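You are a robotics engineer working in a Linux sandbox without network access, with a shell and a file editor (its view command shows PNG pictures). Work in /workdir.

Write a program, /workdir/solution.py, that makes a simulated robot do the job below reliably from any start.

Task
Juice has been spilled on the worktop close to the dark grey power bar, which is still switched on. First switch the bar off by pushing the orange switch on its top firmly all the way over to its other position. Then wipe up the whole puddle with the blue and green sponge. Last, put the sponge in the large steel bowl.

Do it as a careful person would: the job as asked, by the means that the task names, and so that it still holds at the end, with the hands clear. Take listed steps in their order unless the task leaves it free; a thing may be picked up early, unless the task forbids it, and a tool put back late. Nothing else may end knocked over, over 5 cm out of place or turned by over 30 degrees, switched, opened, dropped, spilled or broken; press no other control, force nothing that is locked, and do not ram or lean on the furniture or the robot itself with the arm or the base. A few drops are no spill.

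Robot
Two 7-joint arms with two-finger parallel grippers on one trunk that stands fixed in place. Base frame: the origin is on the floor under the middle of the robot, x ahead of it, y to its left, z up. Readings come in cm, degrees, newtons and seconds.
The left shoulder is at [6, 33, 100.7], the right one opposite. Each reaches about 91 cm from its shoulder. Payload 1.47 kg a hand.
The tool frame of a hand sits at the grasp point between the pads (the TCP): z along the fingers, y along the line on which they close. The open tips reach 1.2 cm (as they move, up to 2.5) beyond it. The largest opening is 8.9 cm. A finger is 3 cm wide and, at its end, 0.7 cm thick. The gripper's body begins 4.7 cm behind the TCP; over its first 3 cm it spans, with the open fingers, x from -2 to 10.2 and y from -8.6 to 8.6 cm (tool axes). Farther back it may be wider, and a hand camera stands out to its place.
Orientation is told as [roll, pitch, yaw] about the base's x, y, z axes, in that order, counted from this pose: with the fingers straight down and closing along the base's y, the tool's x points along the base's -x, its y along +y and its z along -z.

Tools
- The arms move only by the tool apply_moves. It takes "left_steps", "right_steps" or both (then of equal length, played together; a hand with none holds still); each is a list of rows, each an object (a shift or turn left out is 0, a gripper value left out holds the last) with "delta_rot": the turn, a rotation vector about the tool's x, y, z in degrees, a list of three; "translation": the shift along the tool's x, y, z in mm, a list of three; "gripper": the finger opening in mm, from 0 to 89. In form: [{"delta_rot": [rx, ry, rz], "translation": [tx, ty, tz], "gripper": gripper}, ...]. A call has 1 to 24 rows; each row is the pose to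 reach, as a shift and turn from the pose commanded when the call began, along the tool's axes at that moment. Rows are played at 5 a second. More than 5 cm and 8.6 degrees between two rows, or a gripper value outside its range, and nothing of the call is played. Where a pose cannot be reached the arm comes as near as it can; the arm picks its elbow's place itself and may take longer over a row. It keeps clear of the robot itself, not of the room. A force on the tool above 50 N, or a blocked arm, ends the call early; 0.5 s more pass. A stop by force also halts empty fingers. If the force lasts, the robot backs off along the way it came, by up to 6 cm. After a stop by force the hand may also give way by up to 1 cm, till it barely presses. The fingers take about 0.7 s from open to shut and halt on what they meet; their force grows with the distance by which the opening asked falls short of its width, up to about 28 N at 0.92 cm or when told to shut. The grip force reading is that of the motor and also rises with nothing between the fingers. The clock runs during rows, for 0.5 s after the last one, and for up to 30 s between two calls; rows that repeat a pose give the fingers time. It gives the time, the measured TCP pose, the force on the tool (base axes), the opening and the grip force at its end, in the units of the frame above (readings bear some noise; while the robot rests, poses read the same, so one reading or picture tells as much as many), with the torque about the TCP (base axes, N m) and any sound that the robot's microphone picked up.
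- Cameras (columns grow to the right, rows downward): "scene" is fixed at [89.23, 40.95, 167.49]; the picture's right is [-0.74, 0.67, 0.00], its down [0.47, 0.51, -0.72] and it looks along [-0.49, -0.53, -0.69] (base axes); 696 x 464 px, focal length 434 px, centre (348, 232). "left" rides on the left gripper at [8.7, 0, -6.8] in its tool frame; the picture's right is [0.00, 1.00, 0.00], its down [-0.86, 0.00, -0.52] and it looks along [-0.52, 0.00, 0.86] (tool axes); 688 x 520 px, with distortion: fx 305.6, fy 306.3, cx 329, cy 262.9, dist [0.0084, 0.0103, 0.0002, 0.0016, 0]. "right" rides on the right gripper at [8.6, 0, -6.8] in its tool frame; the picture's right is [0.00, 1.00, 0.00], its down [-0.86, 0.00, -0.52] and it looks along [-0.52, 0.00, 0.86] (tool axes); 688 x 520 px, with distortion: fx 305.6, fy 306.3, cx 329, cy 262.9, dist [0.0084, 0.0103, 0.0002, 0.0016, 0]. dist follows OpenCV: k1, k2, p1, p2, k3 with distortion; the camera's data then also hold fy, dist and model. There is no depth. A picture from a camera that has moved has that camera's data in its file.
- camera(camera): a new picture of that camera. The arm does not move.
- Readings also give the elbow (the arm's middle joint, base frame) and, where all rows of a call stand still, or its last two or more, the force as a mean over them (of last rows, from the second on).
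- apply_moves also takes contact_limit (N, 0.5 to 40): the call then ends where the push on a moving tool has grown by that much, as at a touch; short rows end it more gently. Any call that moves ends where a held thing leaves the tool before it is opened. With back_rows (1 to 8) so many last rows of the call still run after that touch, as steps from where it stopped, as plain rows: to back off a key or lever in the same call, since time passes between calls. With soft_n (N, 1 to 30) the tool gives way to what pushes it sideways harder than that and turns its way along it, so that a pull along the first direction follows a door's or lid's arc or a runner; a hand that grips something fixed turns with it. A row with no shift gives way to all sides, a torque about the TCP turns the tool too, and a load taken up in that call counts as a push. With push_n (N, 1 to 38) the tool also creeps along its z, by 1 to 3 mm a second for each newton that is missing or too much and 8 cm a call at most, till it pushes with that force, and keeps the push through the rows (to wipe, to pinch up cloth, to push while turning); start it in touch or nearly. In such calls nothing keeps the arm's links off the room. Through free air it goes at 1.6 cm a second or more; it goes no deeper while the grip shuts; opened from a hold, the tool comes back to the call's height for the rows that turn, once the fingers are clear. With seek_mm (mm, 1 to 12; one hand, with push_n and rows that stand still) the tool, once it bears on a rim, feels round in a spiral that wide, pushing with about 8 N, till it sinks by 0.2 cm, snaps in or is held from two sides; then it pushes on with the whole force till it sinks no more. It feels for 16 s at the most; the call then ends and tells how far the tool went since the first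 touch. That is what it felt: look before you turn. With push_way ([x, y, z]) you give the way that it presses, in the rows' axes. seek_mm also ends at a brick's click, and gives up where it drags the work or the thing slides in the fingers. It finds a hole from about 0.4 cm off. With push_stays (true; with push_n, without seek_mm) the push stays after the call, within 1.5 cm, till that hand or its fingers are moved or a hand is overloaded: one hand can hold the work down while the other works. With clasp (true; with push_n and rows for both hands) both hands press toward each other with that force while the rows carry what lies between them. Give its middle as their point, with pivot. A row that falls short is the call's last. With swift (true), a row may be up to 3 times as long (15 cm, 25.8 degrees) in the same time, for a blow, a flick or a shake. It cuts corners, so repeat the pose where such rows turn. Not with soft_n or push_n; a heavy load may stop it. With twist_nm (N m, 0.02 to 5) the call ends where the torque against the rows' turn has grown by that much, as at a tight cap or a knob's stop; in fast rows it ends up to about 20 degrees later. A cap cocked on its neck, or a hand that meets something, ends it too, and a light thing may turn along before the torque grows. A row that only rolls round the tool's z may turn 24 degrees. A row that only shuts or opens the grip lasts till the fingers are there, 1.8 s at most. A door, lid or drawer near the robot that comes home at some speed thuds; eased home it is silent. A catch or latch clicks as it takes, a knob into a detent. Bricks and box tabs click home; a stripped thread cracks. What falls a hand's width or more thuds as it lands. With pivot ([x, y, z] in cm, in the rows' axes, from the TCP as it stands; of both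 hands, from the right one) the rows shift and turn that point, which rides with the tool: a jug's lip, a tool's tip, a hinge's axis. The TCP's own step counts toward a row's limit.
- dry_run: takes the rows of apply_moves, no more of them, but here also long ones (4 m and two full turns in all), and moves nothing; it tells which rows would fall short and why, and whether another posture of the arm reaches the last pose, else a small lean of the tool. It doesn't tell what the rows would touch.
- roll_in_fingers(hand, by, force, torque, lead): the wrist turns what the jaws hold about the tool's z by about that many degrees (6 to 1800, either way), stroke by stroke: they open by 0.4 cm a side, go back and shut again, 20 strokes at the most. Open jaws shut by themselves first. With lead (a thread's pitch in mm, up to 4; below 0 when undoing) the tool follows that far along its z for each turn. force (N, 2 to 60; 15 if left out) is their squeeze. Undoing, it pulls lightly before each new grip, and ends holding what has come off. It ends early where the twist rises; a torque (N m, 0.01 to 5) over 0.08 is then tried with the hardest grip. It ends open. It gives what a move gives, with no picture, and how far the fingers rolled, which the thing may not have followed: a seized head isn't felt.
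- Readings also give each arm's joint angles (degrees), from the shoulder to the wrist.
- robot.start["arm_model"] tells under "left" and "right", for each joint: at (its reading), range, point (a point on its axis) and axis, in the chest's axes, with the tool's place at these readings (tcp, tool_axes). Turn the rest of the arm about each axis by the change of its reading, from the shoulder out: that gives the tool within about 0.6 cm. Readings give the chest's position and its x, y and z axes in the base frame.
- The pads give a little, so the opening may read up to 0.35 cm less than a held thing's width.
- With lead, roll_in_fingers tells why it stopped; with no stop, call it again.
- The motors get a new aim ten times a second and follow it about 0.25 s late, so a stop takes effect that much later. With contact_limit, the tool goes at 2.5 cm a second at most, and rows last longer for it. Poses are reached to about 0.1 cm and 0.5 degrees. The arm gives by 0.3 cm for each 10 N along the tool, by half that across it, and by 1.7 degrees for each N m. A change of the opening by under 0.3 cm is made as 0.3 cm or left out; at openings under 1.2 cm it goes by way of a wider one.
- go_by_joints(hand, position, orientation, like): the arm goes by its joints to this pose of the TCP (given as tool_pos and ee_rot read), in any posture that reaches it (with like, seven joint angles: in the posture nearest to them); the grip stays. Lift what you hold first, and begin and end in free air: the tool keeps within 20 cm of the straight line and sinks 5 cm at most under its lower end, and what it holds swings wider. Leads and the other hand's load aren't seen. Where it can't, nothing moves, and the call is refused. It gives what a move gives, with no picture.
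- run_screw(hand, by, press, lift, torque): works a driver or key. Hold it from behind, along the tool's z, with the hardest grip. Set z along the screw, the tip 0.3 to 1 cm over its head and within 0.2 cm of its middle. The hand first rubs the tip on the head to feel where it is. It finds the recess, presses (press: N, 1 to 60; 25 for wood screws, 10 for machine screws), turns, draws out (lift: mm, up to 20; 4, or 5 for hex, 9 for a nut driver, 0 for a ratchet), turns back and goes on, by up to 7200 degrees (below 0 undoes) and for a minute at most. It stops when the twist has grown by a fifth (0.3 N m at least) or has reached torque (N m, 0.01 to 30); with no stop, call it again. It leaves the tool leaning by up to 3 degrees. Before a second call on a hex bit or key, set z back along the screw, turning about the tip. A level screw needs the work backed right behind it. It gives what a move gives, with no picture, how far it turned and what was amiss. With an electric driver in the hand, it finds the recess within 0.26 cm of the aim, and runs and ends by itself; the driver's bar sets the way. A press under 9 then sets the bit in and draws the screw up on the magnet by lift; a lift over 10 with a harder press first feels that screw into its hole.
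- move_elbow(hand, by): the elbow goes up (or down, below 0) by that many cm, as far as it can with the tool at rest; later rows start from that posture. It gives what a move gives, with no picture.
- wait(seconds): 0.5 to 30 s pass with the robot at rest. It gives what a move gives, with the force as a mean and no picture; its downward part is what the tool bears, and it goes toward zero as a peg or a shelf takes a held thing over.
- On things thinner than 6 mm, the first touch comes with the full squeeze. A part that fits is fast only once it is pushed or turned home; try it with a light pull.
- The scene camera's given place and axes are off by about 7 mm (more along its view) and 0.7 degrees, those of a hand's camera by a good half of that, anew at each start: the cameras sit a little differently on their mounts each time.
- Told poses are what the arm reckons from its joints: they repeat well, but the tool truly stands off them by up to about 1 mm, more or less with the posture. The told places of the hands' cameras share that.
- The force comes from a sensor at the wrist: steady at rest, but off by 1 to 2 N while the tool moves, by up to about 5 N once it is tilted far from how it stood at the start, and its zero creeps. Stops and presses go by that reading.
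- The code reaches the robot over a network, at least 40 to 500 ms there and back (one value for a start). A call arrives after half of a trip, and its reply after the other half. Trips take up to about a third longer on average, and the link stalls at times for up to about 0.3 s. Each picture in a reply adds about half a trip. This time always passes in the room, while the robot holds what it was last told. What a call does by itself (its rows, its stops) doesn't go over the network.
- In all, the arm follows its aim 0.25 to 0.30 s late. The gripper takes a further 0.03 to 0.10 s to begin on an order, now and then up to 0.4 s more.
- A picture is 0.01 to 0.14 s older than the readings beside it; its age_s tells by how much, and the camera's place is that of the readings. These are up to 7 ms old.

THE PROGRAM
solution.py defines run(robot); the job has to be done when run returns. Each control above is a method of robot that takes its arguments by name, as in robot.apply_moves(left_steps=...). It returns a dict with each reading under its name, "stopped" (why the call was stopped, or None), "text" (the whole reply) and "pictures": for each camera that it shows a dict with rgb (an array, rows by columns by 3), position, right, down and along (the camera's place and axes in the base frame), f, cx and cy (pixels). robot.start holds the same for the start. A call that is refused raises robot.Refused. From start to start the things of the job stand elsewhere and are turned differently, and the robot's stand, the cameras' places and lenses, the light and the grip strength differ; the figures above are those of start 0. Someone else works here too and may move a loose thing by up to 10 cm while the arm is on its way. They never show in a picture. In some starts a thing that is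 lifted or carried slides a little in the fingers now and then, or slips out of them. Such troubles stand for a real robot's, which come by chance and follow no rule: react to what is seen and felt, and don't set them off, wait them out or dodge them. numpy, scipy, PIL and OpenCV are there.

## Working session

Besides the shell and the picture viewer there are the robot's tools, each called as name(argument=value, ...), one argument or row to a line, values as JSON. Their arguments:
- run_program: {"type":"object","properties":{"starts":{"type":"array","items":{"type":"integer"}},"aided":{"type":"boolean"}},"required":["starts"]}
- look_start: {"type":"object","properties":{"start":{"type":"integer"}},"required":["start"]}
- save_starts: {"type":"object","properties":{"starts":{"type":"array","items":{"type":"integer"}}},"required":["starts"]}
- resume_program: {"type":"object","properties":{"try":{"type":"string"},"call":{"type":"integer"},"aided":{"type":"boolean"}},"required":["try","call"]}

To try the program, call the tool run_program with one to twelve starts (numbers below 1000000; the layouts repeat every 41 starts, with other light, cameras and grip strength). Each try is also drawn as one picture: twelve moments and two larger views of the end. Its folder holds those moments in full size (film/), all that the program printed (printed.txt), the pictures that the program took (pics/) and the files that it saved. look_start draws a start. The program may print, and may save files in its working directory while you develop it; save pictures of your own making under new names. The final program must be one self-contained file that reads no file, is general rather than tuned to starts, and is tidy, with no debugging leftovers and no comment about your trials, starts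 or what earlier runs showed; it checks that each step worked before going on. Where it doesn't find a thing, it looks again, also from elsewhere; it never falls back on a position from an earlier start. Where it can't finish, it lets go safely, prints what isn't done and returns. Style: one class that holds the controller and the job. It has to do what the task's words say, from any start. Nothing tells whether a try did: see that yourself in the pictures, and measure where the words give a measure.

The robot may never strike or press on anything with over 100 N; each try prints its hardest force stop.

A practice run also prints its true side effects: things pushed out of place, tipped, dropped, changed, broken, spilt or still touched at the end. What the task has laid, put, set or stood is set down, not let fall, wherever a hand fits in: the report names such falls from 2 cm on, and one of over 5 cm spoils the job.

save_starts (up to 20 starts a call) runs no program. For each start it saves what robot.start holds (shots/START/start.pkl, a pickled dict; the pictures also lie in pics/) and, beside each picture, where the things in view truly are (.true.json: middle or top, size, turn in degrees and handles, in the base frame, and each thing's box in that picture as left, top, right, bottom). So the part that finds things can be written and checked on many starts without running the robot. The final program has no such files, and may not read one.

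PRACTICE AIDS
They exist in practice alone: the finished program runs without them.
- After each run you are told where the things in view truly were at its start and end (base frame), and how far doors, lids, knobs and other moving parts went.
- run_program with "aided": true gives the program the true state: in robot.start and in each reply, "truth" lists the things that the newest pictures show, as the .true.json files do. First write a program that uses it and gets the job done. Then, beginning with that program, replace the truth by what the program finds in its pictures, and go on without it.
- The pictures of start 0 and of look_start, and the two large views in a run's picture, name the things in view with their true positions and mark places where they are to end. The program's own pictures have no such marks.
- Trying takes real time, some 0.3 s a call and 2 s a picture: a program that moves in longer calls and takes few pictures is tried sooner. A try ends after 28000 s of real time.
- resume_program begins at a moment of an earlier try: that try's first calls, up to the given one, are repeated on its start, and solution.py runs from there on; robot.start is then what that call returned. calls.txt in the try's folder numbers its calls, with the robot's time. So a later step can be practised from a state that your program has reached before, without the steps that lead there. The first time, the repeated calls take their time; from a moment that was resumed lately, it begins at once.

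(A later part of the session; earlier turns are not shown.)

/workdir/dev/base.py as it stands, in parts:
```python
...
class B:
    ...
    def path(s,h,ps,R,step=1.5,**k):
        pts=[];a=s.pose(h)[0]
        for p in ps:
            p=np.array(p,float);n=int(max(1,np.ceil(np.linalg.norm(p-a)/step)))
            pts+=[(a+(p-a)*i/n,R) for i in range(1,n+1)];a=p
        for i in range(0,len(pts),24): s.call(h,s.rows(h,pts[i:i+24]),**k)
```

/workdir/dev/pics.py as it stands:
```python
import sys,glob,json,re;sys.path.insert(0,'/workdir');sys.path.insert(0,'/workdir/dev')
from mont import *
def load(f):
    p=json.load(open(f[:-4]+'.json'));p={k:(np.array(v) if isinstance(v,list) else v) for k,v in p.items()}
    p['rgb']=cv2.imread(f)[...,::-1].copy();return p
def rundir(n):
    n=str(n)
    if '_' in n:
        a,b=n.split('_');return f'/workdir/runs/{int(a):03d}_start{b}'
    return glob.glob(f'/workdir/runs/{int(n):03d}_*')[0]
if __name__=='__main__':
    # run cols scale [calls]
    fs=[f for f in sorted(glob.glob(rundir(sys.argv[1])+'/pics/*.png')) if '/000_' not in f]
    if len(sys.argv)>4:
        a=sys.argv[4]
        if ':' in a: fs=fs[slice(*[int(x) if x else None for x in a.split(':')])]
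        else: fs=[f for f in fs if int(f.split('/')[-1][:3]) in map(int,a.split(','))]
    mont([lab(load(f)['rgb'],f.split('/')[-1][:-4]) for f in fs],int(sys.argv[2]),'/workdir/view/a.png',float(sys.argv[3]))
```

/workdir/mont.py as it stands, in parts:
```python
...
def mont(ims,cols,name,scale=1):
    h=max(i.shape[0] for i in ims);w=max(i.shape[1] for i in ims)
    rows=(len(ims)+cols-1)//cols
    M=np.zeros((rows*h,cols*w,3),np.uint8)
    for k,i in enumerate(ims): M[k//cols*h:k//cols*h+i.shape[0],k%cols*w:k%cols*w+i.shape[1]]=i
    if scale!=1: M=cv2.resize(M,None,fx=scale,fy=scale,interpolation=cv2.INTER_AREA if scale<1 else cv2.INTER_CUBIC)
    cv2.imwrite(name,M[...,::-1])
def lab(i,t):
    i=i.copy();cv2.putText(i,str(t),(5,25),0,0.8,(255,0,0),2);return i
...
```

run_program(
  starts=[229,270,94,95,96,97,100,104,67,70,72,73],
)

```text
start 229: the program ran to its end; ended at 182 s after 121 calls; force stops 0; side effects: none; picture: runs/030_start229/film.png
truly, at the start (base frame, cm): power bar switch middle [70.3, 15.3, 93.9], slid to 1.0 (shut 0.0, open 1.0); sponge middle [63.4, 2.5, 91.6]; steel mixing bowl middle [59.6, -31.2, 96.2], turned -84.0 degrees
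truly, at the end (base frame, cm): power bar switch middle [70.3, 14.3, 93.9], slid to -0.0 (shut 0.0, open 1.0); sponge middle [60.2, -31.8, 92.2]; steel mixing bowl middle [59.6, -31.2, 96.2], turned -84.0 degrees; boards drawer middle [58.5, 41.0, 97.5], slid to 0.0 (shut 0.0, open 10.0); cards drawer middle [58.5, 32.7, 97.5], slid to 0.0 (shut 0.0, open 10.0); parts chest middle [58.0, 41.0, 95.6], turned 90.0 degrees; cells drawer middle [58.5, 49.3, 97.5], slid to 0.0 (shut 0.0, open 10.0); headers drawer middle [58.5, 32.7, 92.0], slid to 0.0 (shut 0.0, open 10.0); system master stick middle [67.6, 23.7, 90.4], turned 102.0 degrees; small monitor middle [75.7, -56.6, 95.0], turned 93.0 degrees; fan rotor middle [78.4, 58.3, 96.0], turned to -0.0 degrees (shut -10000000.0, open 10000000.0)
truly, parts that move: power bar switch slides from 0 (shut) to 10 (open) mm: 10 at the start, -0 to 10 on the way, -0 at the end; cards drawer slides from 0 (shut) to 100 (open) mm: 0 at the start, 0 to 0 on the way, 0 at the end; headers drawer slides from 0 (shut) to 100 (open) mm: 0 at the start, 0 to 0 on the way, 0 at the end; boards drawer slides from 0 (shut) to 100 (open) mm: 0 at the start, 0 to 0 on the way, 0 at the end; cells drawer slides from 0 (shut) to 100 (open) mm: 0 at the start, 0 to 0 on the way, 0 at the end; write button slides from 0 (shut) to 1 (open) mm: -0 at the start, -0 to -0 on the way, -0 at the end; heat sinks drawer slides from 0 (shut) to 100 (open) mm: 0 at the start, 0 to 0 on the way, 0 at the end; back charger bay spring slides from 0 (shut) to 2 (open) mm: -0 at the start, -0 to -0 on the way, -0 at the end
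The job is done.

start 270: the program ran to its end; ended at 175 s after 122 calls; force stops 0; side effects: none; picture: runs/030_start270/film.png
truly, at the start (base frame, cm): power bar switch middle [70.3, 15.3, 93.9], slid to 1.0 (shut 0.0, open 1.0); sponge middle [63.4, 2.6, 91.6]; steel mixing bowl middle [59.6, -31.2, 96.2], turned -84.0 degrees; cards drawer middle [58.5, 32.7, 97.5], slid to 0.0 (shut 0.0, open 10.0); memory card middle [61.7, 31.1, 96.1], turned 85.0 degrees; memory card middle [61.7, 34.3, 96.1], turned 89.0 degrees; boards drawer middle [58.5, 41.0, 97.5], slid to 0.0 (shut 0.0, open 10.0); headers drawer middle [58.5, 32.7, 92.0], slid to 0.0 (shut 0.0, open 10.0); parts chest middle [58.0, 41.0, 95.6], turned 90.0 degrees
truly, at the end (base frame, cm): power bar switch middle [70.3, 14.3, 93.9], slid to -0.0 (shut 0.0, open 1.0); sponge middle [59.5, -31.4, 92.0]; steel mixing bowl middle [59.6, -31.2, 96.2], turned -84.0 degrees; boards drawer middle [58.5, 41.0, 97.5], slid to 0.0 (shut 0.0, open 10.0); parts chest middle [58.0, 41.0, 95.6], turned 90.0 degrees; cards drawer middle [58.5, 32.7, 97.5], slid to 0.0 (shut 0.0, open 10.0); memory card middle [61.7, 34.3, 96.1], turned 89.0 degrees; memory card middle [61.7, 31.1, 96.1], turned 85.0 degrees; heat sinks drawer middle [58.5, 41.0, 92.0], slid to 0.0 (shut 0.0, open 10.0); headers drawer middle [58.5, 32.7, 92.0], slid to 0.0 (shut 0.0, open 10.0); heat sink middle [61.9, 39.4, 90.9], turned 90.0 degrees; system master stick middle [67.6, 23.8, 90.4], turned 102.0 degrees; small monitor middle [75.7, -56.6, 95.0], turned 93.0 degrees
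truly, parts that move: power bar switch slides from 0 (shut) to 10 (open) mm: 10 at the start, -0 to 10 on the way, -0 at the end; cards drawer slides from 0 (shut) to 100 (open) mm: 0 at the start, 0 to 0 on the way, 0 at the end; boards drawer slides from 0 (shut) to 100 (open) mm: 0 at the start, 0 to 0 on the way, 0 at the end; headers drawer slides from 0 (shut) to 100 (open) mm: 0 at the start, 0 to 0 on the way, 0 at the end; heat sinks drawer slides from 0 (shut) to 100 (open) mm: 0 at the start, 0 to 0 on the way, 0 at the end; write button slides from 0 (shut) to 1 (open) mm: -0 at the start, -0 to -0 on the way, -0 at the end; back charger bay spring slides from 0 (shut) to 2 (open) mm: -0 at the start, -0 to -0 on the way, -0 at the end; front charger bay spring slides from 0 (shut) to 2 (open) mm: -0 at the start, -0 to -0 on the way, -0 at the end
The job is done.

start 94: the program ran to its end; ended at 128 s after 86 calls; force stops 0; side effects: none; picture: runs/030_start94/film.png
truly, at the start (base frame, cm): power bar switch middle [65.3, 20.3, 93.9], slid to 1.0 (shut 0.0, open 1.0); sponge middle [47.0, 4.9, 91.6]; steel mixing bowl middle [54.1, -26.5, 96.2], turned -172.0 degrees; cards drawer middle [53.5, 37.7, 97.5], slid to 0.0 (shut 0.0, open 10.0); headers drawer middle [53.5, 37.7, 92.0], slid to 0.0 (shut 0.0, open 10.0); boards drawer middle [53.5, 46.0, 97.5], slid to 0.0 (shut 0.0, open 10.0)
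truly, at the end (base frame, cm): power bar switch middle [65.3, 19.3, 93.9], slid to -0.0 (shut 0.0, open 1.0); sponge middle [55.1, -27.1, 92.3]; steel mixing bowl middle [54.1, -26.5, 96.2], turned -172.0 degrees; cards drawer middle [53.5, 37.7, 97.5], slid to 0.0 (shut 0.0, open 10.0); boards drawer middle [53.5, 46.0, 97.5], slid to 0.0 (shut 0.0, open 10.0); parts chest middle [53.0, 46.0, 95.6], turned 90.0 degrees; cells drawer middle [53.5, 54.3, 97.5], slid to 0.0 (shut 0.0, open 10.0); headers drawer middle [53.5, 37.7, 92.0], slid to 0.0 (shut 0.0, open 10.0); heat sinks drawer middle [53.5, 46.0, 92.0], slid to 0.0 (shut 0.0, open 10.0); sticks drawer middle [53.5, 54.3, 92.0], slid to 0.0 (shut 0.0, open 10.0); system master stick middle [62.6, 28.7, 90.4], turned 102.0 degrees; small monitor middle [70.7, -51.6, 95.0], turned 93.0 degrees; fan rotor middle [73.4, 63.3, 96.0], turned to -0.0 degrees (shut -10000000.0, open 10000000.0); black wide plug middle [69.3, 14.0, 91.2], turned 90.0 degrees; card writer middle [78.5, 30.0, 91.0], turned 90.0 degrees; fume fan middle [74.0, 63.0, 95.3], turned 65.0 degrees
truly, parts that move: power bar switch slides from 0 (shut) to 10 (open) mm: 10 at the start, -0 to 10 on the way, -0 at the end; cards drawer slides from 0 (shut) to 100 (open) mm: 0 at the start, 0 to 0 on the way, 0 at the end; headers drawer slides from 0 (shut) to 100 (open) mm: 0 at the start, 0 to 0 on the way, 0 at the end; boards drawer slides from 0 (shut) to 100 (open) mm: 0 at the start, 0 to 0 on the way, 0 at the end; heat sinks drawer slides from 0 (shut) to 100 (open) mm: 0 at the start, 0 to 0 on the way, 0 at the end; cells drawer slides from 0 (shut) to 100 (open) mm: 0 at the start, 0 to 0 on the way, 0 at the end; sticks drawer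 slides from 0 (shut) to 100 (open) mm: 0 at the start, 0 to 0 on the way, 0 at the end; write button slides from 0 (shut) to 1 (open) mm: -0 at the start, -0 to -0 on the way, -0 at the end
The job is done.

start 95: the program ran to its end; ended at 150 s after 96 calls; force stops 0; side effects: none; picture: runs/030_start95/film.png
truly, at the start (base frame, cm): power bar switch middle [60.3, 15.3, 93.9], slid to 1.0 (shut 0.0, open 1.0); sponge middle [53.4, 0.6, 91.6]; steel mixing bowl middle [49.5, -26.5, 96.2], turned 166.0 degrees; cards drawer middle [48.5, 32.7, 97.5], slid to 0.0 (shut 0.0, open 10.0)
truly, at the end (base frame, cm): power bar switch middle [60.3, 14.3, 93.9], slid to -0.0 (shut 0.0, open 1.0); sponge middle [50.5, -26.4, 92.2]; steel mixing bowl middle [49.5, -26.5, 96.2], turned 166.0 degrees; boards drawer middle [48.5, 41.0, 97.5], slid to 0.0 (shut 0.0, open 10.0); cards drawer middle [48.5, 32.7, 97.5], slid to 0.0 (shut 0.0, open 10.0); parts chest middle [48.0, 41.0, 95.6], turned 90.0 degrees; red controller board middle [50.1, 39.4, 96.2], turned 93.0 degrees; memory card middle [51.7, 34.3, 96.1], turned 89.0 degrees; memory card middle [51.7, 31.1, 96.1], turned 85.0 degrees; heat sinks drawer middle [48.5, 41.0, 92.0], slid to 0.0 (shut 0.0, open 10.0); headers drawer middle [48.5, 32.7, 92.0], slid to 0.0 (shut 0.0, open 10.0); heat sink middle [51.9, 39.4, 90.9], turned 90.0 degrees; heat sink middle [51.9, 42.6, 90.9], turned 99.0 degrees; socket header middle [50.3, 31.9, 90.8], turned 89.0 degrees; system master stick middle [57.6, 23.8, 90.4], turned 102.0 degrees; small monitor middle [65.7, -56.6, 95.0], turned 93.0 degrees
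truly, parts that move: power bar switch slides from 0 (shut) to 10 (open) mm: 10 at the start, -0 to 10 on the way, -0 at the end; cards drawer slides from 0 (shut) to 100 (open) mm: 0 at the start, 0 to 0 on the way, 0 at the end; headers drawer slides from 0 (shut) to 100 (open) mm: 0 at the start, 0 to 0 on the way, 0 at the end; boards drawer slides from 0 (shut) to 100 (open) mm: 0 at the start, 0 to 0 on the way, 0 at the end; write button slides from 0 (shut) to 1 (open) mm: -0 at the start, -0 to -0 on the way, -0 at the end; back charger bay spring slides from 0 (shut) to 2 (open) mm: -0 at the start, -0 to -0 on the way, -0 at the end; front charger bay spring slides from 0 (shut) to 2 (open) mm: -0 at the start, -0 to -0 on the way, -0 at the end; heat sinks drawer slides from 0 (shut) to 100 (open) mm: 0 at the start, 0 to 0 on the way, 0 at the end
The job is done.

start 96: the program ran to its end; ended at 162 s after 86 calls; force stops 0; side effects: none; picture: runs/030_start96/film.png
truly, at the start (base frame, cm): power bar switch middle [60.3, 15.3, 93.9], slid to 1.0 (shut 0.0, open 1.0); sponge middle [50.3, -1.9, 91.6]; steel mixing bowl middle [51.1, -25.0, 96.2], turned -1.0 degrees; cards drawer middle [48.5, 32.7, 97.5], slid to 0.0 (shut 0.0, open 10.0); memory card middle [51.7, 31.1, 96.1], turned 85.0 degrees; headers drawer middle [48.5, 32.7, 92.0], slid to 0.0 (shut 0.0, open 10.0); parts chest middle [48.0, 41.0, 95.6], turned 90.0 degrees; system master stick middle [57.6, 23.7, 90.4], turned 102.0 degrees
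truly, at the end (base frame, cm): power bar switch middle [60.3, 14.3, 93.9], slid to -0.0 (shut 0.0, open 1.0); sponge middle [51.7, -24.4, 92.2]; steel mixing bowl middle [51.1, -25.0, 96.2], turned -1.0 degrees; cards drawer middle [48.5, 32.7, 97.5], slid to 0.0 (shut 0.0, open 10.0); parts chest middle [48.0, 41.0, 95.6], turned 90.0 degrees; memory card middle [51.7, 31.1, 96.1], turned 85.0 degrees; headers drawer middle [48.5, 32.7, 92.0], slid to 0.0 (shut 0.0, open 10.0); system master stick middle [57.6, 23.7, 90.4], turned 102.0 degrees; small monitor middle [65.7, -56.6, 95.0], turned 93.0 degrees; monitor stand middle [65.1, -57.3, 93.4], turned 93.0 degrees; pin header middle [74.2, -43.3, 90.3], turned 96.0 degrees; socket header middle [74.4, -46.8, 90.3], turned 96.0 degrees; labelled zip bag middle [75.6, -44.5, 90.3]; video adapter middle [74.1, -55.6, 90.7], turned 142.0 degrees; clear pot middle [74.3, -55.9, 91.1], turned 90.0 degrees; black wide plug middle [64.3, 9.0, 91.2], turned 90.0 degrees
truly, parts that move: power bar switch slides from 0 (shut) to 10 (open) mm: 10 at the start, -0 to 10 on the way, -0 at the end; cards drawer slides from 0 (shut) to 100 (open) mm: 0 at the start, 0 to 0 on the way, 0 at the end; headers drawer slides from 0 (shut) to 100 (open) mm: 0 at the start, 0 to 0 on the way, 0 at the end; boards drawer slides from 0 (shut) to 100 (open) mm: 0 at the start, 0 to 0 on the way, 0 at the end; write button slides from 0 (shut) to 1 (open) mm: -0 at the start, -0 to -0 on the way, -0 at the end; heat sinks drawer slides from 0 (shut) to 100 (open) mm: 0 at the start, 0 to 0 on the way, 0 at the end; back charger bay spring slides from 0 (shut) to 2 (open) mm: -0 at the start, -0 to -0 on the way, -0 at the end; front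 charger bay spring slides from 0 (shut) to 2 (open) mm: -0 at the start, -0 to -0 on the way, -0 at the end
The job is done.

start 97: the program ran to its end; ended at 146 s after 87 calls; force stops 0; side effects: none; picture: runs/030_start97/film.png
truly, at the start (base frame, cm): power bar switch middle [70.3, 15.3, 93.9], slid to 1.0 (shut 0.0, open 1.0); sponge middle [47.0, -8.4, 91.6]; steel mixing bowl middle [54.8, -41.2, 96.2], turned 170.0 degrees
truly, at the end (base frame, cm): power bar switch middle [70.3, 14.3, 93.9], slid to -0.0 (shut 0.0, open 1.0); sponge middle [55.6, -40.4, 92.3]; steel mixing bowl middle [54.8, -41.2, 96.2], turned 170.0 degrees; boards drawer middle [58.5, 41.0, 97.5], slid to 0.0 (shut 0.0, open 10.0); parts chest middle [58.0, 41.0, 95.6], turned 90.0 degrees; cards drawer middle [58.5, 32.7, 97.5], slid to 0.0 (shut 0.0, open 10.0); red controller board middle [60.1, 39.4, 96.2], turned 93.0 degrees; memory card middle [61.7, 34.3, 96.1], turned 89.0 degrees; memory card middle [61.7, 31.1, 96.1], turned 85.0 degrees; heat sinks drawer middle [58.5, 41.0, 92.0], slid to 0.0 (shut 0.0, open 10.0); headers drawer middle [58.5, 32.7, 92.0], slid to 0.0 (shut 0.0, open 10.0); heat sink middle [61.9, 39.4, 90.9], turned 90.0 degrees; heat sink middle [61.9, 42.6, 90.9], turned 99.0 degrees; system master stick middle [67.6, 23.8, 90.4], turned 102.0 degrees; small monitor middle [75.7, -56.6, 95.0], turned 93.0 degrees; monitor stand middle [75.1, -57.2, 93.4], turned 93.0 degrees
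truly, parts that move: power bar switch slides from 0 (shut) to 10 (open) mm: 10 at the start, -0 to 10 on the way, -0 at the end; cards drawer slides from 0 (shut) to 100 (open) mm: 0 at the start, 0 to 0 on the way, 0 at the end; headers drawer slides from 0 (shut) to 100 (open) mm: 0 at the start, 0 to 0 on the way, 0 at the end; boards drawer slides from 0 (shut) to 100 (open) mm: 0 at the start, 0 to 0 on the way, 0 at the end; heat sinks drawer slides from 0 (shut) to 100 (open) mm: 0 at the start, 0 to 0 on the way, 0 at the end; write button slides from 0 (shut) to 1 (open) mm: -0 at the start, -0 to -0 on the way, -0 at the end; back charger bay spring slides from 0 (shut) to 2 (open) mm: -0 at the start, -0 to -0 on the way, -0 at the end; front charger bay spring slides from 0 (shut) to 2 (open) mm: -0 at the start, -0 to -0 on the way, -0 at the end
The job is done.

start 100: the program ran to its end; ended at 125 s after 86 calls; force stops 0; side effects: none; picture: runs/030_start100/film.png
truly, at the start (base frame, cm): power bar switch middle [65.3, 10.3, 93.9], slid to 1.0 (shut 0.0, open 1.0); sponge middle [43.1, -6.6, 91.6]; steel mixing bowl middle [52.6, -34.3, 96.2], turned -22.0 degrees; cards drawer middle [53.5, 27.7, 97.5], slid to 0.0 (shut 0.0, open 10.0)
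truly, at the end (base frame, cm): power bar switch middle [65.3, 9.3, 93.9], slid to 0.0 (shut 0.0, open 1.0); sponge middle [53.4, -34.3, 92.2]; steel mixing bowl middle [52.6, -34.3, 96.2], turned -22.0 degrees; boards drawer middle [53.5, 36.0, 97.5], slid to 0.0 (shut 0.0, open 10.0); cells drawer middle [53.5, 44.3, 97.5], slid to 0.0 (shut 0.0, open 10.0); parts chest middle [53.0, 36.0, 95.6], turned 90.0 degrees; cards drawer middle [53.5, 27.7, 97.5], slid to 0.0 (shut 0.0, open 10.0); heat sinks drawer middle [53.5, 36.0, 92.0], slid to 0.0 (shut 0.0, open 10.0); sticks drawer middle [53.5, 44.3, 92.0], slid to 0.0 (shut 0.0, open 10.0); headers drawer middle [53.5, 27.7, 92.0], slid to 0.0 (shut 0.0, open 10.0); system master stick middle [62.6, 18.7, 90.4], turned 102.0 degrees; fan rotor middle [73.4, 53.3, 96.0], turned to -0.0 degrees (shut -10000000.0, open 10000000.0); fume fan middle [74.0, 53.0, 95.3], turned 65.0 degrees; small monitor middle [70.7, -61.6, 95.0], turned 93.0 degrees
truly, parts that move: power bar switch slides from 0 (shut) to 10 (open) mm: 10 at the start, -0 to 10 on the way, 0 at the end; cards drawer slides from 0 (shut) to 100 (open) mm: 0 at the start, 0 to 0 on the way, 0 at the end; headers drawer slides from 0 (shut) to 100 (open) mm: 0 at the start, 0 to 0 on the way, 0 at the end; boards drawer slides from 0 (shut) to 100 (open) mm: 0 at the start, 0 to 0 on the way, 0 at the end; heat sinks drawer slides from 0 (shut) to 100 (open) mm: 0 at the start, 0 to 0 on the way, 0 at the end; cells drawer slides from 0 (shut) to 100 (open) mm: 0 at the start, 0 to 0 on the way, 0 at the end; sticks drawer slides from 0 (shut) to 100 (open) mm: 0 at the start, 0 to 0 on the way, 0 at the end; write button slides from 0 (shut) to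 1 (open) mm: -0 at the start, -0 to -0 on the way, -0 at the end
The job is done.

start 104: the program ran to its end; ended at 138 s after 87 calls; force stops 0; side effects: none; picture: runs/030_start104/film.png
truly, at the start (base frame, cm): power bar switch middle [70.3, 15.3, 93.9], slid to 1.0 (shut 0.0, open 1.0); sponge middle [60.8, -0.6, 91.6]; steel mixing bowl middle [59.9, -24.9, 96.2], turned -176.0 degrees; cards drawer middle [58.5, 32.7, 97.5], slid to 0.0 (shut 0.0, open 10.0); memory card middle [61.7, 31.1, 96.1], turned 85.0 degrees; memory card middle [61.7, 34.3, 96.1], turned 89.0 degrees; headers drawer middle [58.5, 32.7, 92.0], slid to 0.0 (shut 0.0, open 10.0); boards drawer middle [58.5, 41.0, 97.5], slid to 0.0 (shut 0.0, open 10.0); parts chest middle [58.0, 41.0, 95.6], turned 90.0 degrees; red controller board middle [60.1, 39.4, 96.2], turned 93.0 degrees; black controller board middle [60.1, 42.6, 96.2], turned 88.0 degrees; heat sinks drawer middle [58.5, 41.0, 92.0], slid to 0.0 (shut 0.0, open 10.0)
truly, at the end (base frame, cm): power bar switch middle [70.3, 14.3, 93.9], slid to -0.0 (shut 0.0, open 1.0); sponge middle [60.7, -24.3, 92.3]; steel mixing bowl middle [59.9, -24.9, 96.2], turned -176.0 degrees; boards drawer middle [58.5, 41.0, 97.5], slid to 0.0 (shut 0.0, open 10.0); parts chest middle [58.0, 41.0, 95.6], turned 90.0 degrees; cards drawer middle [58.5, 32.7, 97.5], slid to 0.0 (shut 0.0, open 10.0); red controller board middle [60.1, 39.4, 96.2], turned 93.0 degrees; black controller board middle [60.1, 42.6, 96.2], turned 88.0 degrees; memory card middle [61.7, 34.3, 96.1], turned 89.0 degrees; memory card middle [61.7, 31.1, 96.1], turned 85.0 degrees; heat sinks drawer middle [58.5, 41.0, 92.0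], slid to 0.0 (shut 0.0, open 10.0); headers drawer middle [58.5, 32.7, 92.0], slid to 0.0 (shut 0.0, open 10.0); heat sink middle [61.9, 39.4, 90.9], turned 90.0 degrees; system master stick middle [67.6, 23.7, 90.4], turned 102.0 degrees; small monitor middle [75.7, -56.6, 95.0], turned 93.0 degrees; monitor stand middle [75.1, -57.3, 93.4], turned 93.0 degrees
truly, parts that move: power bar switch slides from 0 (shut) to 10 (open) mm: 10 at the start, -0 to 10 on the way, -0 at the end; cards drawer slides from 0 (shut) to 100 (open) mm: 0 at the start, 0 to 0 on the way, 0 at the end; headers drawer slides from 0 (shut) to 100 (open) mm: 0 at the start, 0 to 0 on the way, 0 at the end; boards drawer slides from 0 (shut) to 100 (open) mm: 0 at the start, 0 to 0 on the way, 0 at the end; heat sinks drawer slides from 0 (shut) to 100 (open) mm: 0 at the start, 0 to 0 on the way, 0 at the end; write button slides from 0 (shut) to 1 (open) mm: -0 at the start, -0 to -0 on the way, -0 at the end; back charger bay spring slides from 0 (shut) to 2 (open) mm: -0 at the start, -0 to -0 on the way, -0 at the end; front charger bay spring slides from 0 (shut) to 2 (open) mm: -0 at the start, -0 to -0 on the way, -0 at the end
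The job is done.

start 67: the program ran to its end; ended at 140 s after 87 calls; force stops 0; side effects: none; picture: runs/030_start67/film.png
truly, at the start (base frame, cm): power bar switch middle [70.3, 15.3, 93.9], slid to 1.0 (shut 0.0, open 1.0); sponge middle [55.9, -1.8, 91.6]; steel mixing bowl middle [57.9, -25.4, 96.2], turned -73.0 degrees; cards drawer middle [58.5, 32.7, 97.5], slid to 0.0 (shut 0.0, open 10.0); memory card middle [61.7, 34.3, 96.1], turned 89.0 degrees; boards drawer middle [58.5, 41.0, 97.5], slid to 0.0 (shut 0.0, open 10.0); headers drawer middle [58.5, 32.7, 92.0], slid to 0.0 (shut 0.0, open 10.0); parts chest middle [58.0, 41.0, 95.6], turned 90.0 degrees
truly, at the end (base frame, cm): power bar switch middle [70.3, 14.3, 93.9], slid to -0.0 (shut 0.0, open 1.0); sponge middle [57.6, -25.1, 92.0]; steel mixing bowl middle [57.9, -25.4, 96.2], turned -73.0 degrees; boards drawer middle [58.5, 41.0, 97.5], slid to 0.0 (shut 0.0, open 10.0); parts chest middle [58.0, 41.0, 95.6], turned 90.0 degrees; cards drawer middle [58.5, 32.7, 97.5], slid to 0.0 (shut 0.0, open 10.0); cells drawer middle [58.5, 49.3, 97.5], slid to 0.0 (shut 0.0, open 10.0); memory card middle [61.7, 34.3, 96.1], turned 89.0 degrees; heat sinks drawer middle [58.5, 41.0, 92.0], slid to 0.0 (shut 0.0, open 10.0); headers drawer middle [58.5, 32.7, 92.0], slid to 0.0 (shut 0.0, open 10.0); sticks drawer middle [58.5, 49.3, 92.0], slid to 0.0 (shut 0.0, open 10.0); system master stick middle [67.6, 23.7, 90.4], turned 102.0 degrees; fan rotor middle [78.4, 58.3, 96.0], turned to -0.0 degrees (shut -10000000.0, open 10000000.0)
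truly, parts that move: power bar switch slides from 0 (shut) to 10 (open) mm: 10 at the start, -0 to 10 on the way, -0 at the end; cards drawer slides from 0 (shut) to 100 (open) mm: 0 at the start, 0 to 0 on the way, 0 at the end; boards drawer slides from 0 (shut) to 100 (open) mm: 0 at the start, 0 to 0 on the way, 0 at the end; headers drawer slides from 0 (shut) to 100 (open) mm: 0 at the start, 0 to 0 on the way, 0 at the end; heat sinks drawer slides from 0 (shut) to 100 (open) mm: 0 at the start, 0 to 0 on the way, 0 at the end; cells drawer slides from 0 (shut) to 100 (open) mm: 0 at the start, 0 to 0 on the way, 0 at the end; write button slides from 0 (shut) to 1 (open) mm: -0 at the start, -0 to -0 on the way, -0 at the end; back charger bay spring slides from 0 (shut) to 2 (open) mm: -0 at the start, -0 to -0 on the way, -0 at the end
The job is done.

start 70: the program ran to its end; ended at 139 s after 87 calls; force stops 0; side effects: none; picture: runs/030_start70/film.png
truly, at the start (base frame, cm): power bar switch middle [70.3, 10.3, 93.9], slid to 1.0 (shut 0.0, open 1.0); sponge middle [49.0, -13.1, 91.6]; steel mixing bowl middle [53.9, -34.8, 96.2], turned 98.0 degrees; parts chest middle [58.0, 36.0, 95.6], turned 90.0 degrees; system master stick middle [67.6, 18.7, 90.4], turned 102.0 degrees
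truly, at the end (base frame, cm): power bar switch middle [70.3, 9.3, 93.9], slid to -0.0 (shut 0.0, open 1.0); sponge middle [54.0, -35.0, 92.0]; steel mixing bowl middle [53.9, -34.8, 96.2], turned 98.0 degrees; parts chest middle [58.0, 36.0, 95.6], turned 90.0 degrees; system master stick middle [67.6, 18.7, 90.4], turned 102.0 degrees; small monitor middle [75.7, -61.6, 95.0], turned 93.0 degrees
truly, parts that move: power bar switch slides from 0 (shut) to 10 (open) mm: 10 at the start, -0 to 10 on the way, -0 at the end; cards drawer slides from 0 (shut) to 100 (open) mm: 0 at the start, 0 to 0 on the way, 0 at the end; headers drawer slides from 0 (shut) to 100 (open) mm: 0 at the start, 0 to 0 on the way, 0 at the end; boards drawer slides from 0 (shut) to 100 (open) mm: 0 at the start, 0 to 0 on the way, 0 at the end; write button slides from 0 (shut) to 1 (open) mm: -0 at the start, -0 to -0 on the way, -0 at the end; heat sinks drawer slides from 0 (shut) to 100 (open) mm: 0 at the start, 0 to 0 on the way, 0 at the end; back charger bay spring slides from 0 (shut) to 2 (open) mm: -0 at the start, -0 to -0 on the way, -0 at the end; front charger bay spring slides from 0 (shut) to 2 (open) mm: -0 at the start, -0 to -0 on the way, -0 at the end
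The job is done.

start 72: the program ran to its end; ended at 127 s after 86 calls; force stops 0; side effects: none; picture: runs/030_start72/film.png
truly, at the start (base frame, cm): power bar switch middle [70.3, 15.3, 93.9], slid to 1.0 (shut 0.0, open 1.0); sponge middle [48.0, 1.1, 91.6]; steel mixing bowl middle [60.5, -24.5, 96.2], turned -78.0 degrees; cards drawer middle [58.5, 32.7, 97.5], slid to 0.0 (shut 0.0, open 10.0); headers drawer middle [58.5, 32.7, 92.0], slid to 0.0 (shut 0.0, open 10.0); boards drawer middle [58.5, 41.0, 97.5], slid to 0.0 (shut 0.0, open 10.0); parts chest middle [58.0, 41.0, 95.6], turned 90.0 degrees
truly, at the end (base frame, cm): power bar switch middle [70.3, 14.3, 93.9], slid to -0.0 (shut 0.0, open 1.0); sponge middle [60.0, -24.6, 92.0]; steel mixing bowl middle [60.5, -24.5, 96.2], turned -78.0 degrees; boards drawer middle [58.5, 41.0, 97.5], slid to 0.0 (shut 0.0, open 10.0); parts chest middle [58.0, 41.0, 95.6], turned 90.0 degrees; cards drawer middle [58.5, 32.7, 97.5], slid to 0.0 (shut 0.0, open 10.0); cells drawer middle [58.5, 49.3, 97.5], slid to 0.0 (shut 0.0, open 10.0); heat sinks drawer middle [58.5, 41.0, 92.0], slid to 0.0 (shut 0.0, open 10.0); headers drawer middle [58.5, 32.7, 92.0], slid to 0.0 (shut 0.0, open 10.0); sticks drawer middle [58.5, 49.3, 92.0], slid to 0.0 (shut 0.0, open 10.0); system master stick middle [67.6, 23.7, 90.4], turned 102.0 degrees; fan rotor middle [78.4, 58.3, 96.0], turned to -0.0 degrees (shut -10000000.0, open 10000000.0)
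truly, parts that move: power bar switch slides from 0 (shut) to 10 (open) mm: 10 at the start, -0 to 10 on the way, -0 at the end; cards drawer slides from 0 (shut) to 100 (open) mm: 0 at the start, 0 to 0 on the way, 0 at the end; headers drawer slides from 0 (shut) to 100 (open) mm: 0 at the start, 0 to 0 on the way, 0 at the end; boards drawer slides from 0 (shut) to 100 (open) mm: 0 at the start, 0 to 0 on the way, 0 at the end; heat sinks drawer slides from 0 (shut) to 100 (open) mm: 0 at the start, 0 to 0 on the way, 0 at the end; cells drawer slides from 0 (shut) to 100 (open) mm: 0 at the start, 0 to 0 on the way, 0 at the end; sticks drawer slides from 0 (shut) to 100 (open) mm: 0 at the start, 0 to 0 on the way, 0 at the end; write button slides from 0 (shut) to 1 (open) mm: -0 at the start, -0 to -0 on the way, -0 at the end
The job is done.

start 73: the program ran to its end; ended at 137 s after 86 calls; force stops 0; side effects: none; picture: runs/030_start73/film.png
truly, at the start (base frame, cm): power bar switch middle [60.3, 10.3, 93.9], slid to 1.0 (shut 0.0, open 1.0); sponge middle [37.8, -7.4, 91.6]; steel mixing bowl middle [48.8, -32.1, 96.2], turned -158.0 degrees; cards drawer middle [48.5, 27.7, 97.5], slid to 0.0 (shut 0.0, open 10.0); memory card middle [51.7, 26.1, 96.1], turned 85.0 degrees; memory card middle [51.7, 29.3, 96.1], turned 89.0 degrees; headers drawer middle [48.5, 27.7, 92.0], slid to 0.0 (shut 0.0, open 10.0); boards drawer middle [48.5, 36.0, 97.5], slid to 0.0 (shut 0.0, open 10.0); pin header middle [50.3, 25.3, 90.8], turned 87.0 degrees; red controller board middle [50.1, 34.4, 96.2], turned 93.0 degrees; parts chest middle [48.0, 36.0, 95.6], turned 90.0 degrees; system master stick middle [57.6, 18.7,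 90.4], turned 102.0 degrees; black wide plug middle [64.3, 4.0, 91.2], turned 90.0 degrees; white wide plug middle [64.3, -2.0, 91.2], turned 90.0 degrees
truly, at the end (base frame, cm): power bar switch middle [60.3, 9.3, 93.9], slid to 0.0 (shut 0.0, open 1.0); sponge middle [49.3, -31.6, 92.1]; steel mixing bowl middle [48.8, -32.1, 96.2], turned -158.0 degrees; boards drawer middle [48.5, 36.0, 97.5], slid to 0.0 (shut 0.0, open 10.0); parts chest middle [48.0, 36.0, 95.6], turned 90.0 degrees; red controller board middle [50.1, 34.4, 96.2], turned 93.0 degrees; cards drawer middle [48.5, 27.7, 97.5], slid to 0.0 (shut 0.0, open 10.0); memory card middle [51.7, 29.3, 96.1], turned 89.0 degrees; memory card middle [51.7, 26.1, 96.1], turned 85.0 degrees; headers drawer middle [48.5, 27.7, 92.0], slid to 0.0 (shut 0.0, open 10.0); pin header middle [50.3, 25.3, 90.8], turned 87.0 degrees; system master stick middle [57.6, 18.7, 90.4], turned 102.0 degrees; small monitor middle [65.7, -61.6, 95.0], turned 93.0 degrees; monitor stand middle [65.1, -62.3, 93.4], turned 93.0 degrees; pin header middle [74.2, -48.3, 90.3], turned 96.0 degrees; socket header middle [74.4, -51.8, 90.3], turned 96.0 degrees
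truly, parts that move: power bar switch slides from 0 (shut) to 10 (open) mm: 10 at the start, -0 to 10 on the way, 0 at the end; cards drawer slides from 0 (shut) to 100 (open) mm: 0 at the start, 0 to 0 on the way, 0 at the end; headers drawer slides from 0 (shut) to 100 (open) mm: 0 at the start, 0 to 0 on the way, 0 at the end; boards drawer slides from 0 (shut) to 100 (open) mm: 0 at the start, 0 to 0 on the way, 0 at the end; write button slides from 0 (shut) to 1 (open) mm: -0 at the start, -0 to -0 on the way, -0 at the end; back charger bay spring slides from 0 (shut) to 2 (open) mm: -0 at the start, -0 to -0 on the way, -0 at the end; front charger bay spring slides from 0 (shut) to 2 (open) mm: -0 at the start, -0 to -0 on the way, -0 at the end; heat sinks drawer slides from 0 (shut) to 100 (open) mm: 0 at the start, 0 to 0 on the way, 0 at the end
The job is done.
```

```bash
cd /workdir && md5sum main.py solution.py dev/main_v5.py && cat dev/postwipe.py && python dev/postwipe.py 30 && ls -la view/a.png
```

```text
c9822f98bd8f19236791b8a13144120a  main.py
c9822f98bd8f19236791b8a13144120a  solution.py
c9822f98bd8f19236791b8a13144120a  dev/main_v5.py
import sys,glob;sys.path.insert(0,'/workdir/dev')
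from pics import *
out=[]
for r in sys.argv[1:]:
  for d in sorted(glob.glob(f'/workdir/runs/{int(r):03d}_*')):
    fs=[f for f in sorted(glob.glob(d+'/pics/*_left.png'))]
    out.append(lab(load(fs[-1])['rgb'],d.split('/')[-1]+' '+fs[-1].split('/')[-1][:-4]))
mont(out,4,'/workdir/view/a.png',0.6)
-rw-r--r-- 1 agent agent 2193042 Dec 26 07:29 view/a.png
```

View /workdir/view/a.png

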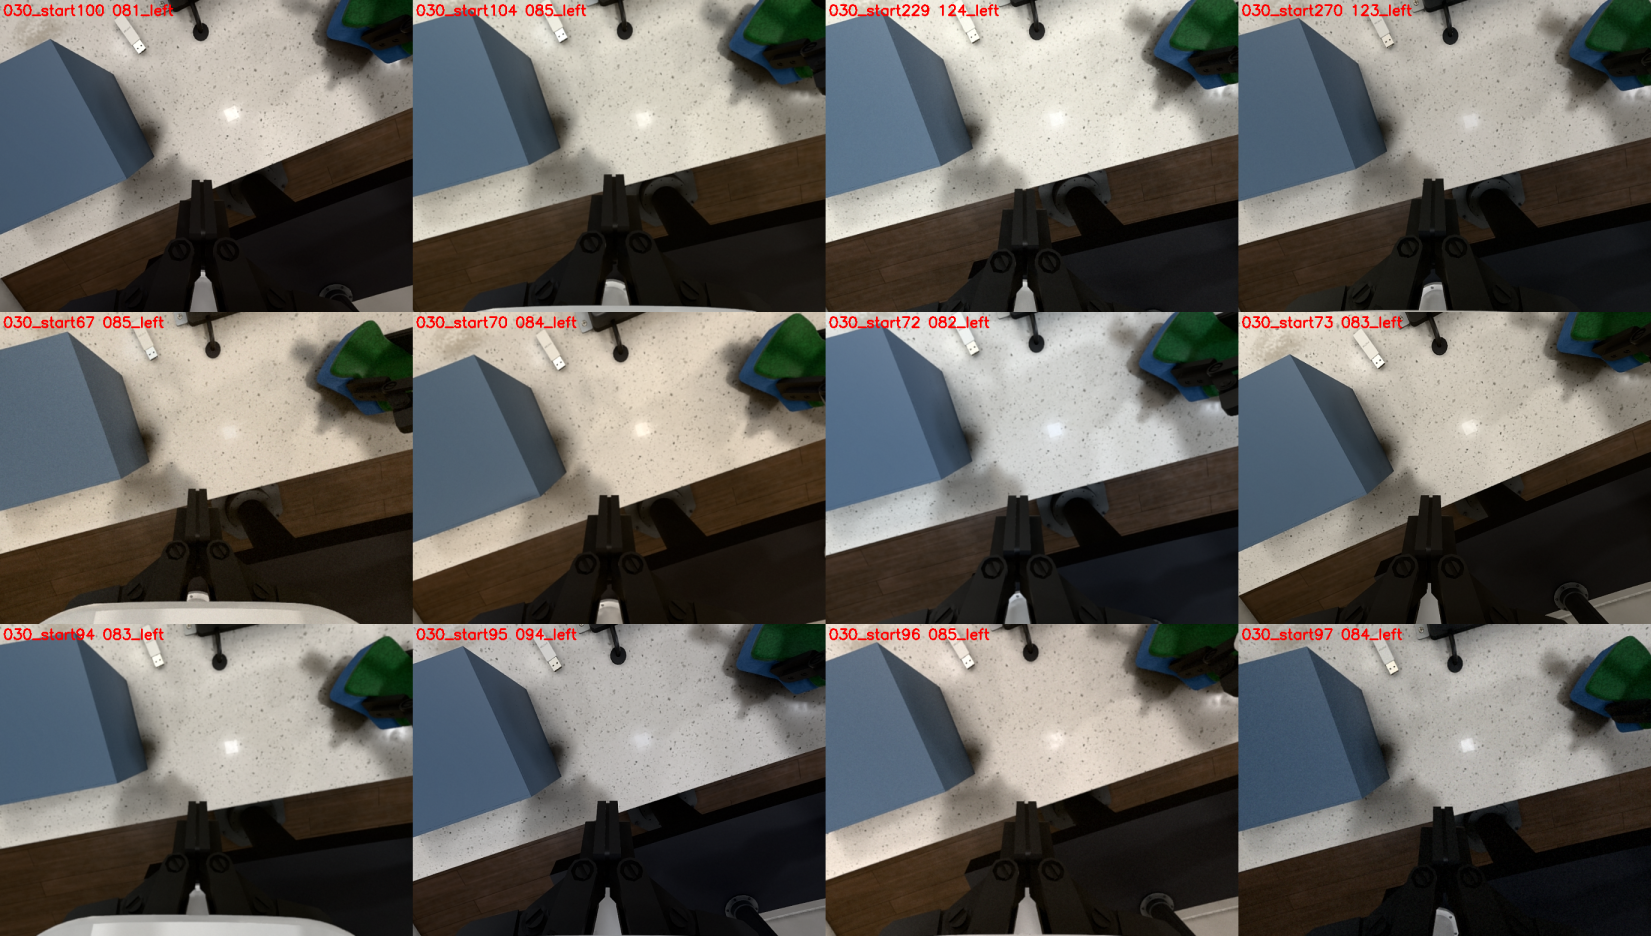

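```bash
cd /workdir && ls -d runs/030_* && ls runs/$(ls runs | grep '^030_' | head -1) && for d in runs/030_*; do echo "== $d"; tail -n 6 $d/printed.txt; done
```

```text
runs/030_start100
runs/030_start104
runs/030_start229
runs/030_start270
runs/030_start67
runs/030_start70
runs/030_start72
runs/030_start73
runs/030_start94
runs/030_start95
runs/030_start96
runs/030_start97
calls.txt
film
film.png
pics
printed.txt
solution.py
== runs/030_start100
The job is done.
== runs/030_start104
The job is done.
== runs/030_start229
The job is done.
== runs/030_start270
The job is done.
== runs/030_start67
The job is done.
== runs/030_start70
The job is done.
== runs/030_start72
The job is done.
== runs/030_start73
The job is done.
== runs/030_start94
The job is done.
== runs/030_start95
The job is done.
== runs/030_start96
The job is done.
== runs/030_start97
The job is done.
```

```bash
cd /workdir && ls runs/030_start100/film runs/030_start100/pics | head -60 && for d in runs/030_*; do md5sum $d/solution.py; done | awk '{print $1}' | sort | uniq -c && python - <<'E'
import sys,glob
sys.path.insert(0,'/workdir/dev')
from pics import *
import numpy as np
from PIL import Image
out=[]
for d in sorted(glob.glob('/workdir/runs/030_*')):
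    fs=sorted(glob.glob(d+'/pics/*_scene.png'))
    for f in (fs[0],fs[-1]):
        im=np.array(Image.open(f).convert('RGB'))
        out.append(lab(im,d.split('/')[-1][4:]+' '+f.split('/')[-1][:-4]))
mont(out[:12],4,'/workdir/view/b.png',0.7)
mont(out[12:],4,'/workdir/view/c.png',0.7)
E
```

```text
runs/030_start100/film:
00_0s.png
01_12s.png
02_23s.png
03_41s.png
04_47s.png
05_56s.png
06_66s.png
07_88s.png
08_95s.png
09_101s.png
10_114s.png
11_125s.png

runs/030_start100/pics:
000_left.json
000_left.png
000_right.json
000_right.png
000_scene.json
000_scene.png
001_scene.json
001_scene.png
005_left.json
005_left.png
028_left.json
028_left.png
029_scene.json
029_scene.png
031_left.json
031_left.png
033_left.json
033_left.png
036_scene.json
036_scene.png
040_right.json
040_right.png
041_scene.json
041_scene.png
043_right.json
043_right.png
045_scene.json
045_scene.png
046_right.json
046_right.png
048_right.json
048_right.png
051_right.json
051_right.png
054_scene.json
054_scene.png
078_scene.json
078_scene.png
081_left.json
081_left.png
084_scene.json
084_scene.png
085_scene.json
085_scene.png
087_right.json
     12 c9822f98bd8f19236791b8a13144120a
```

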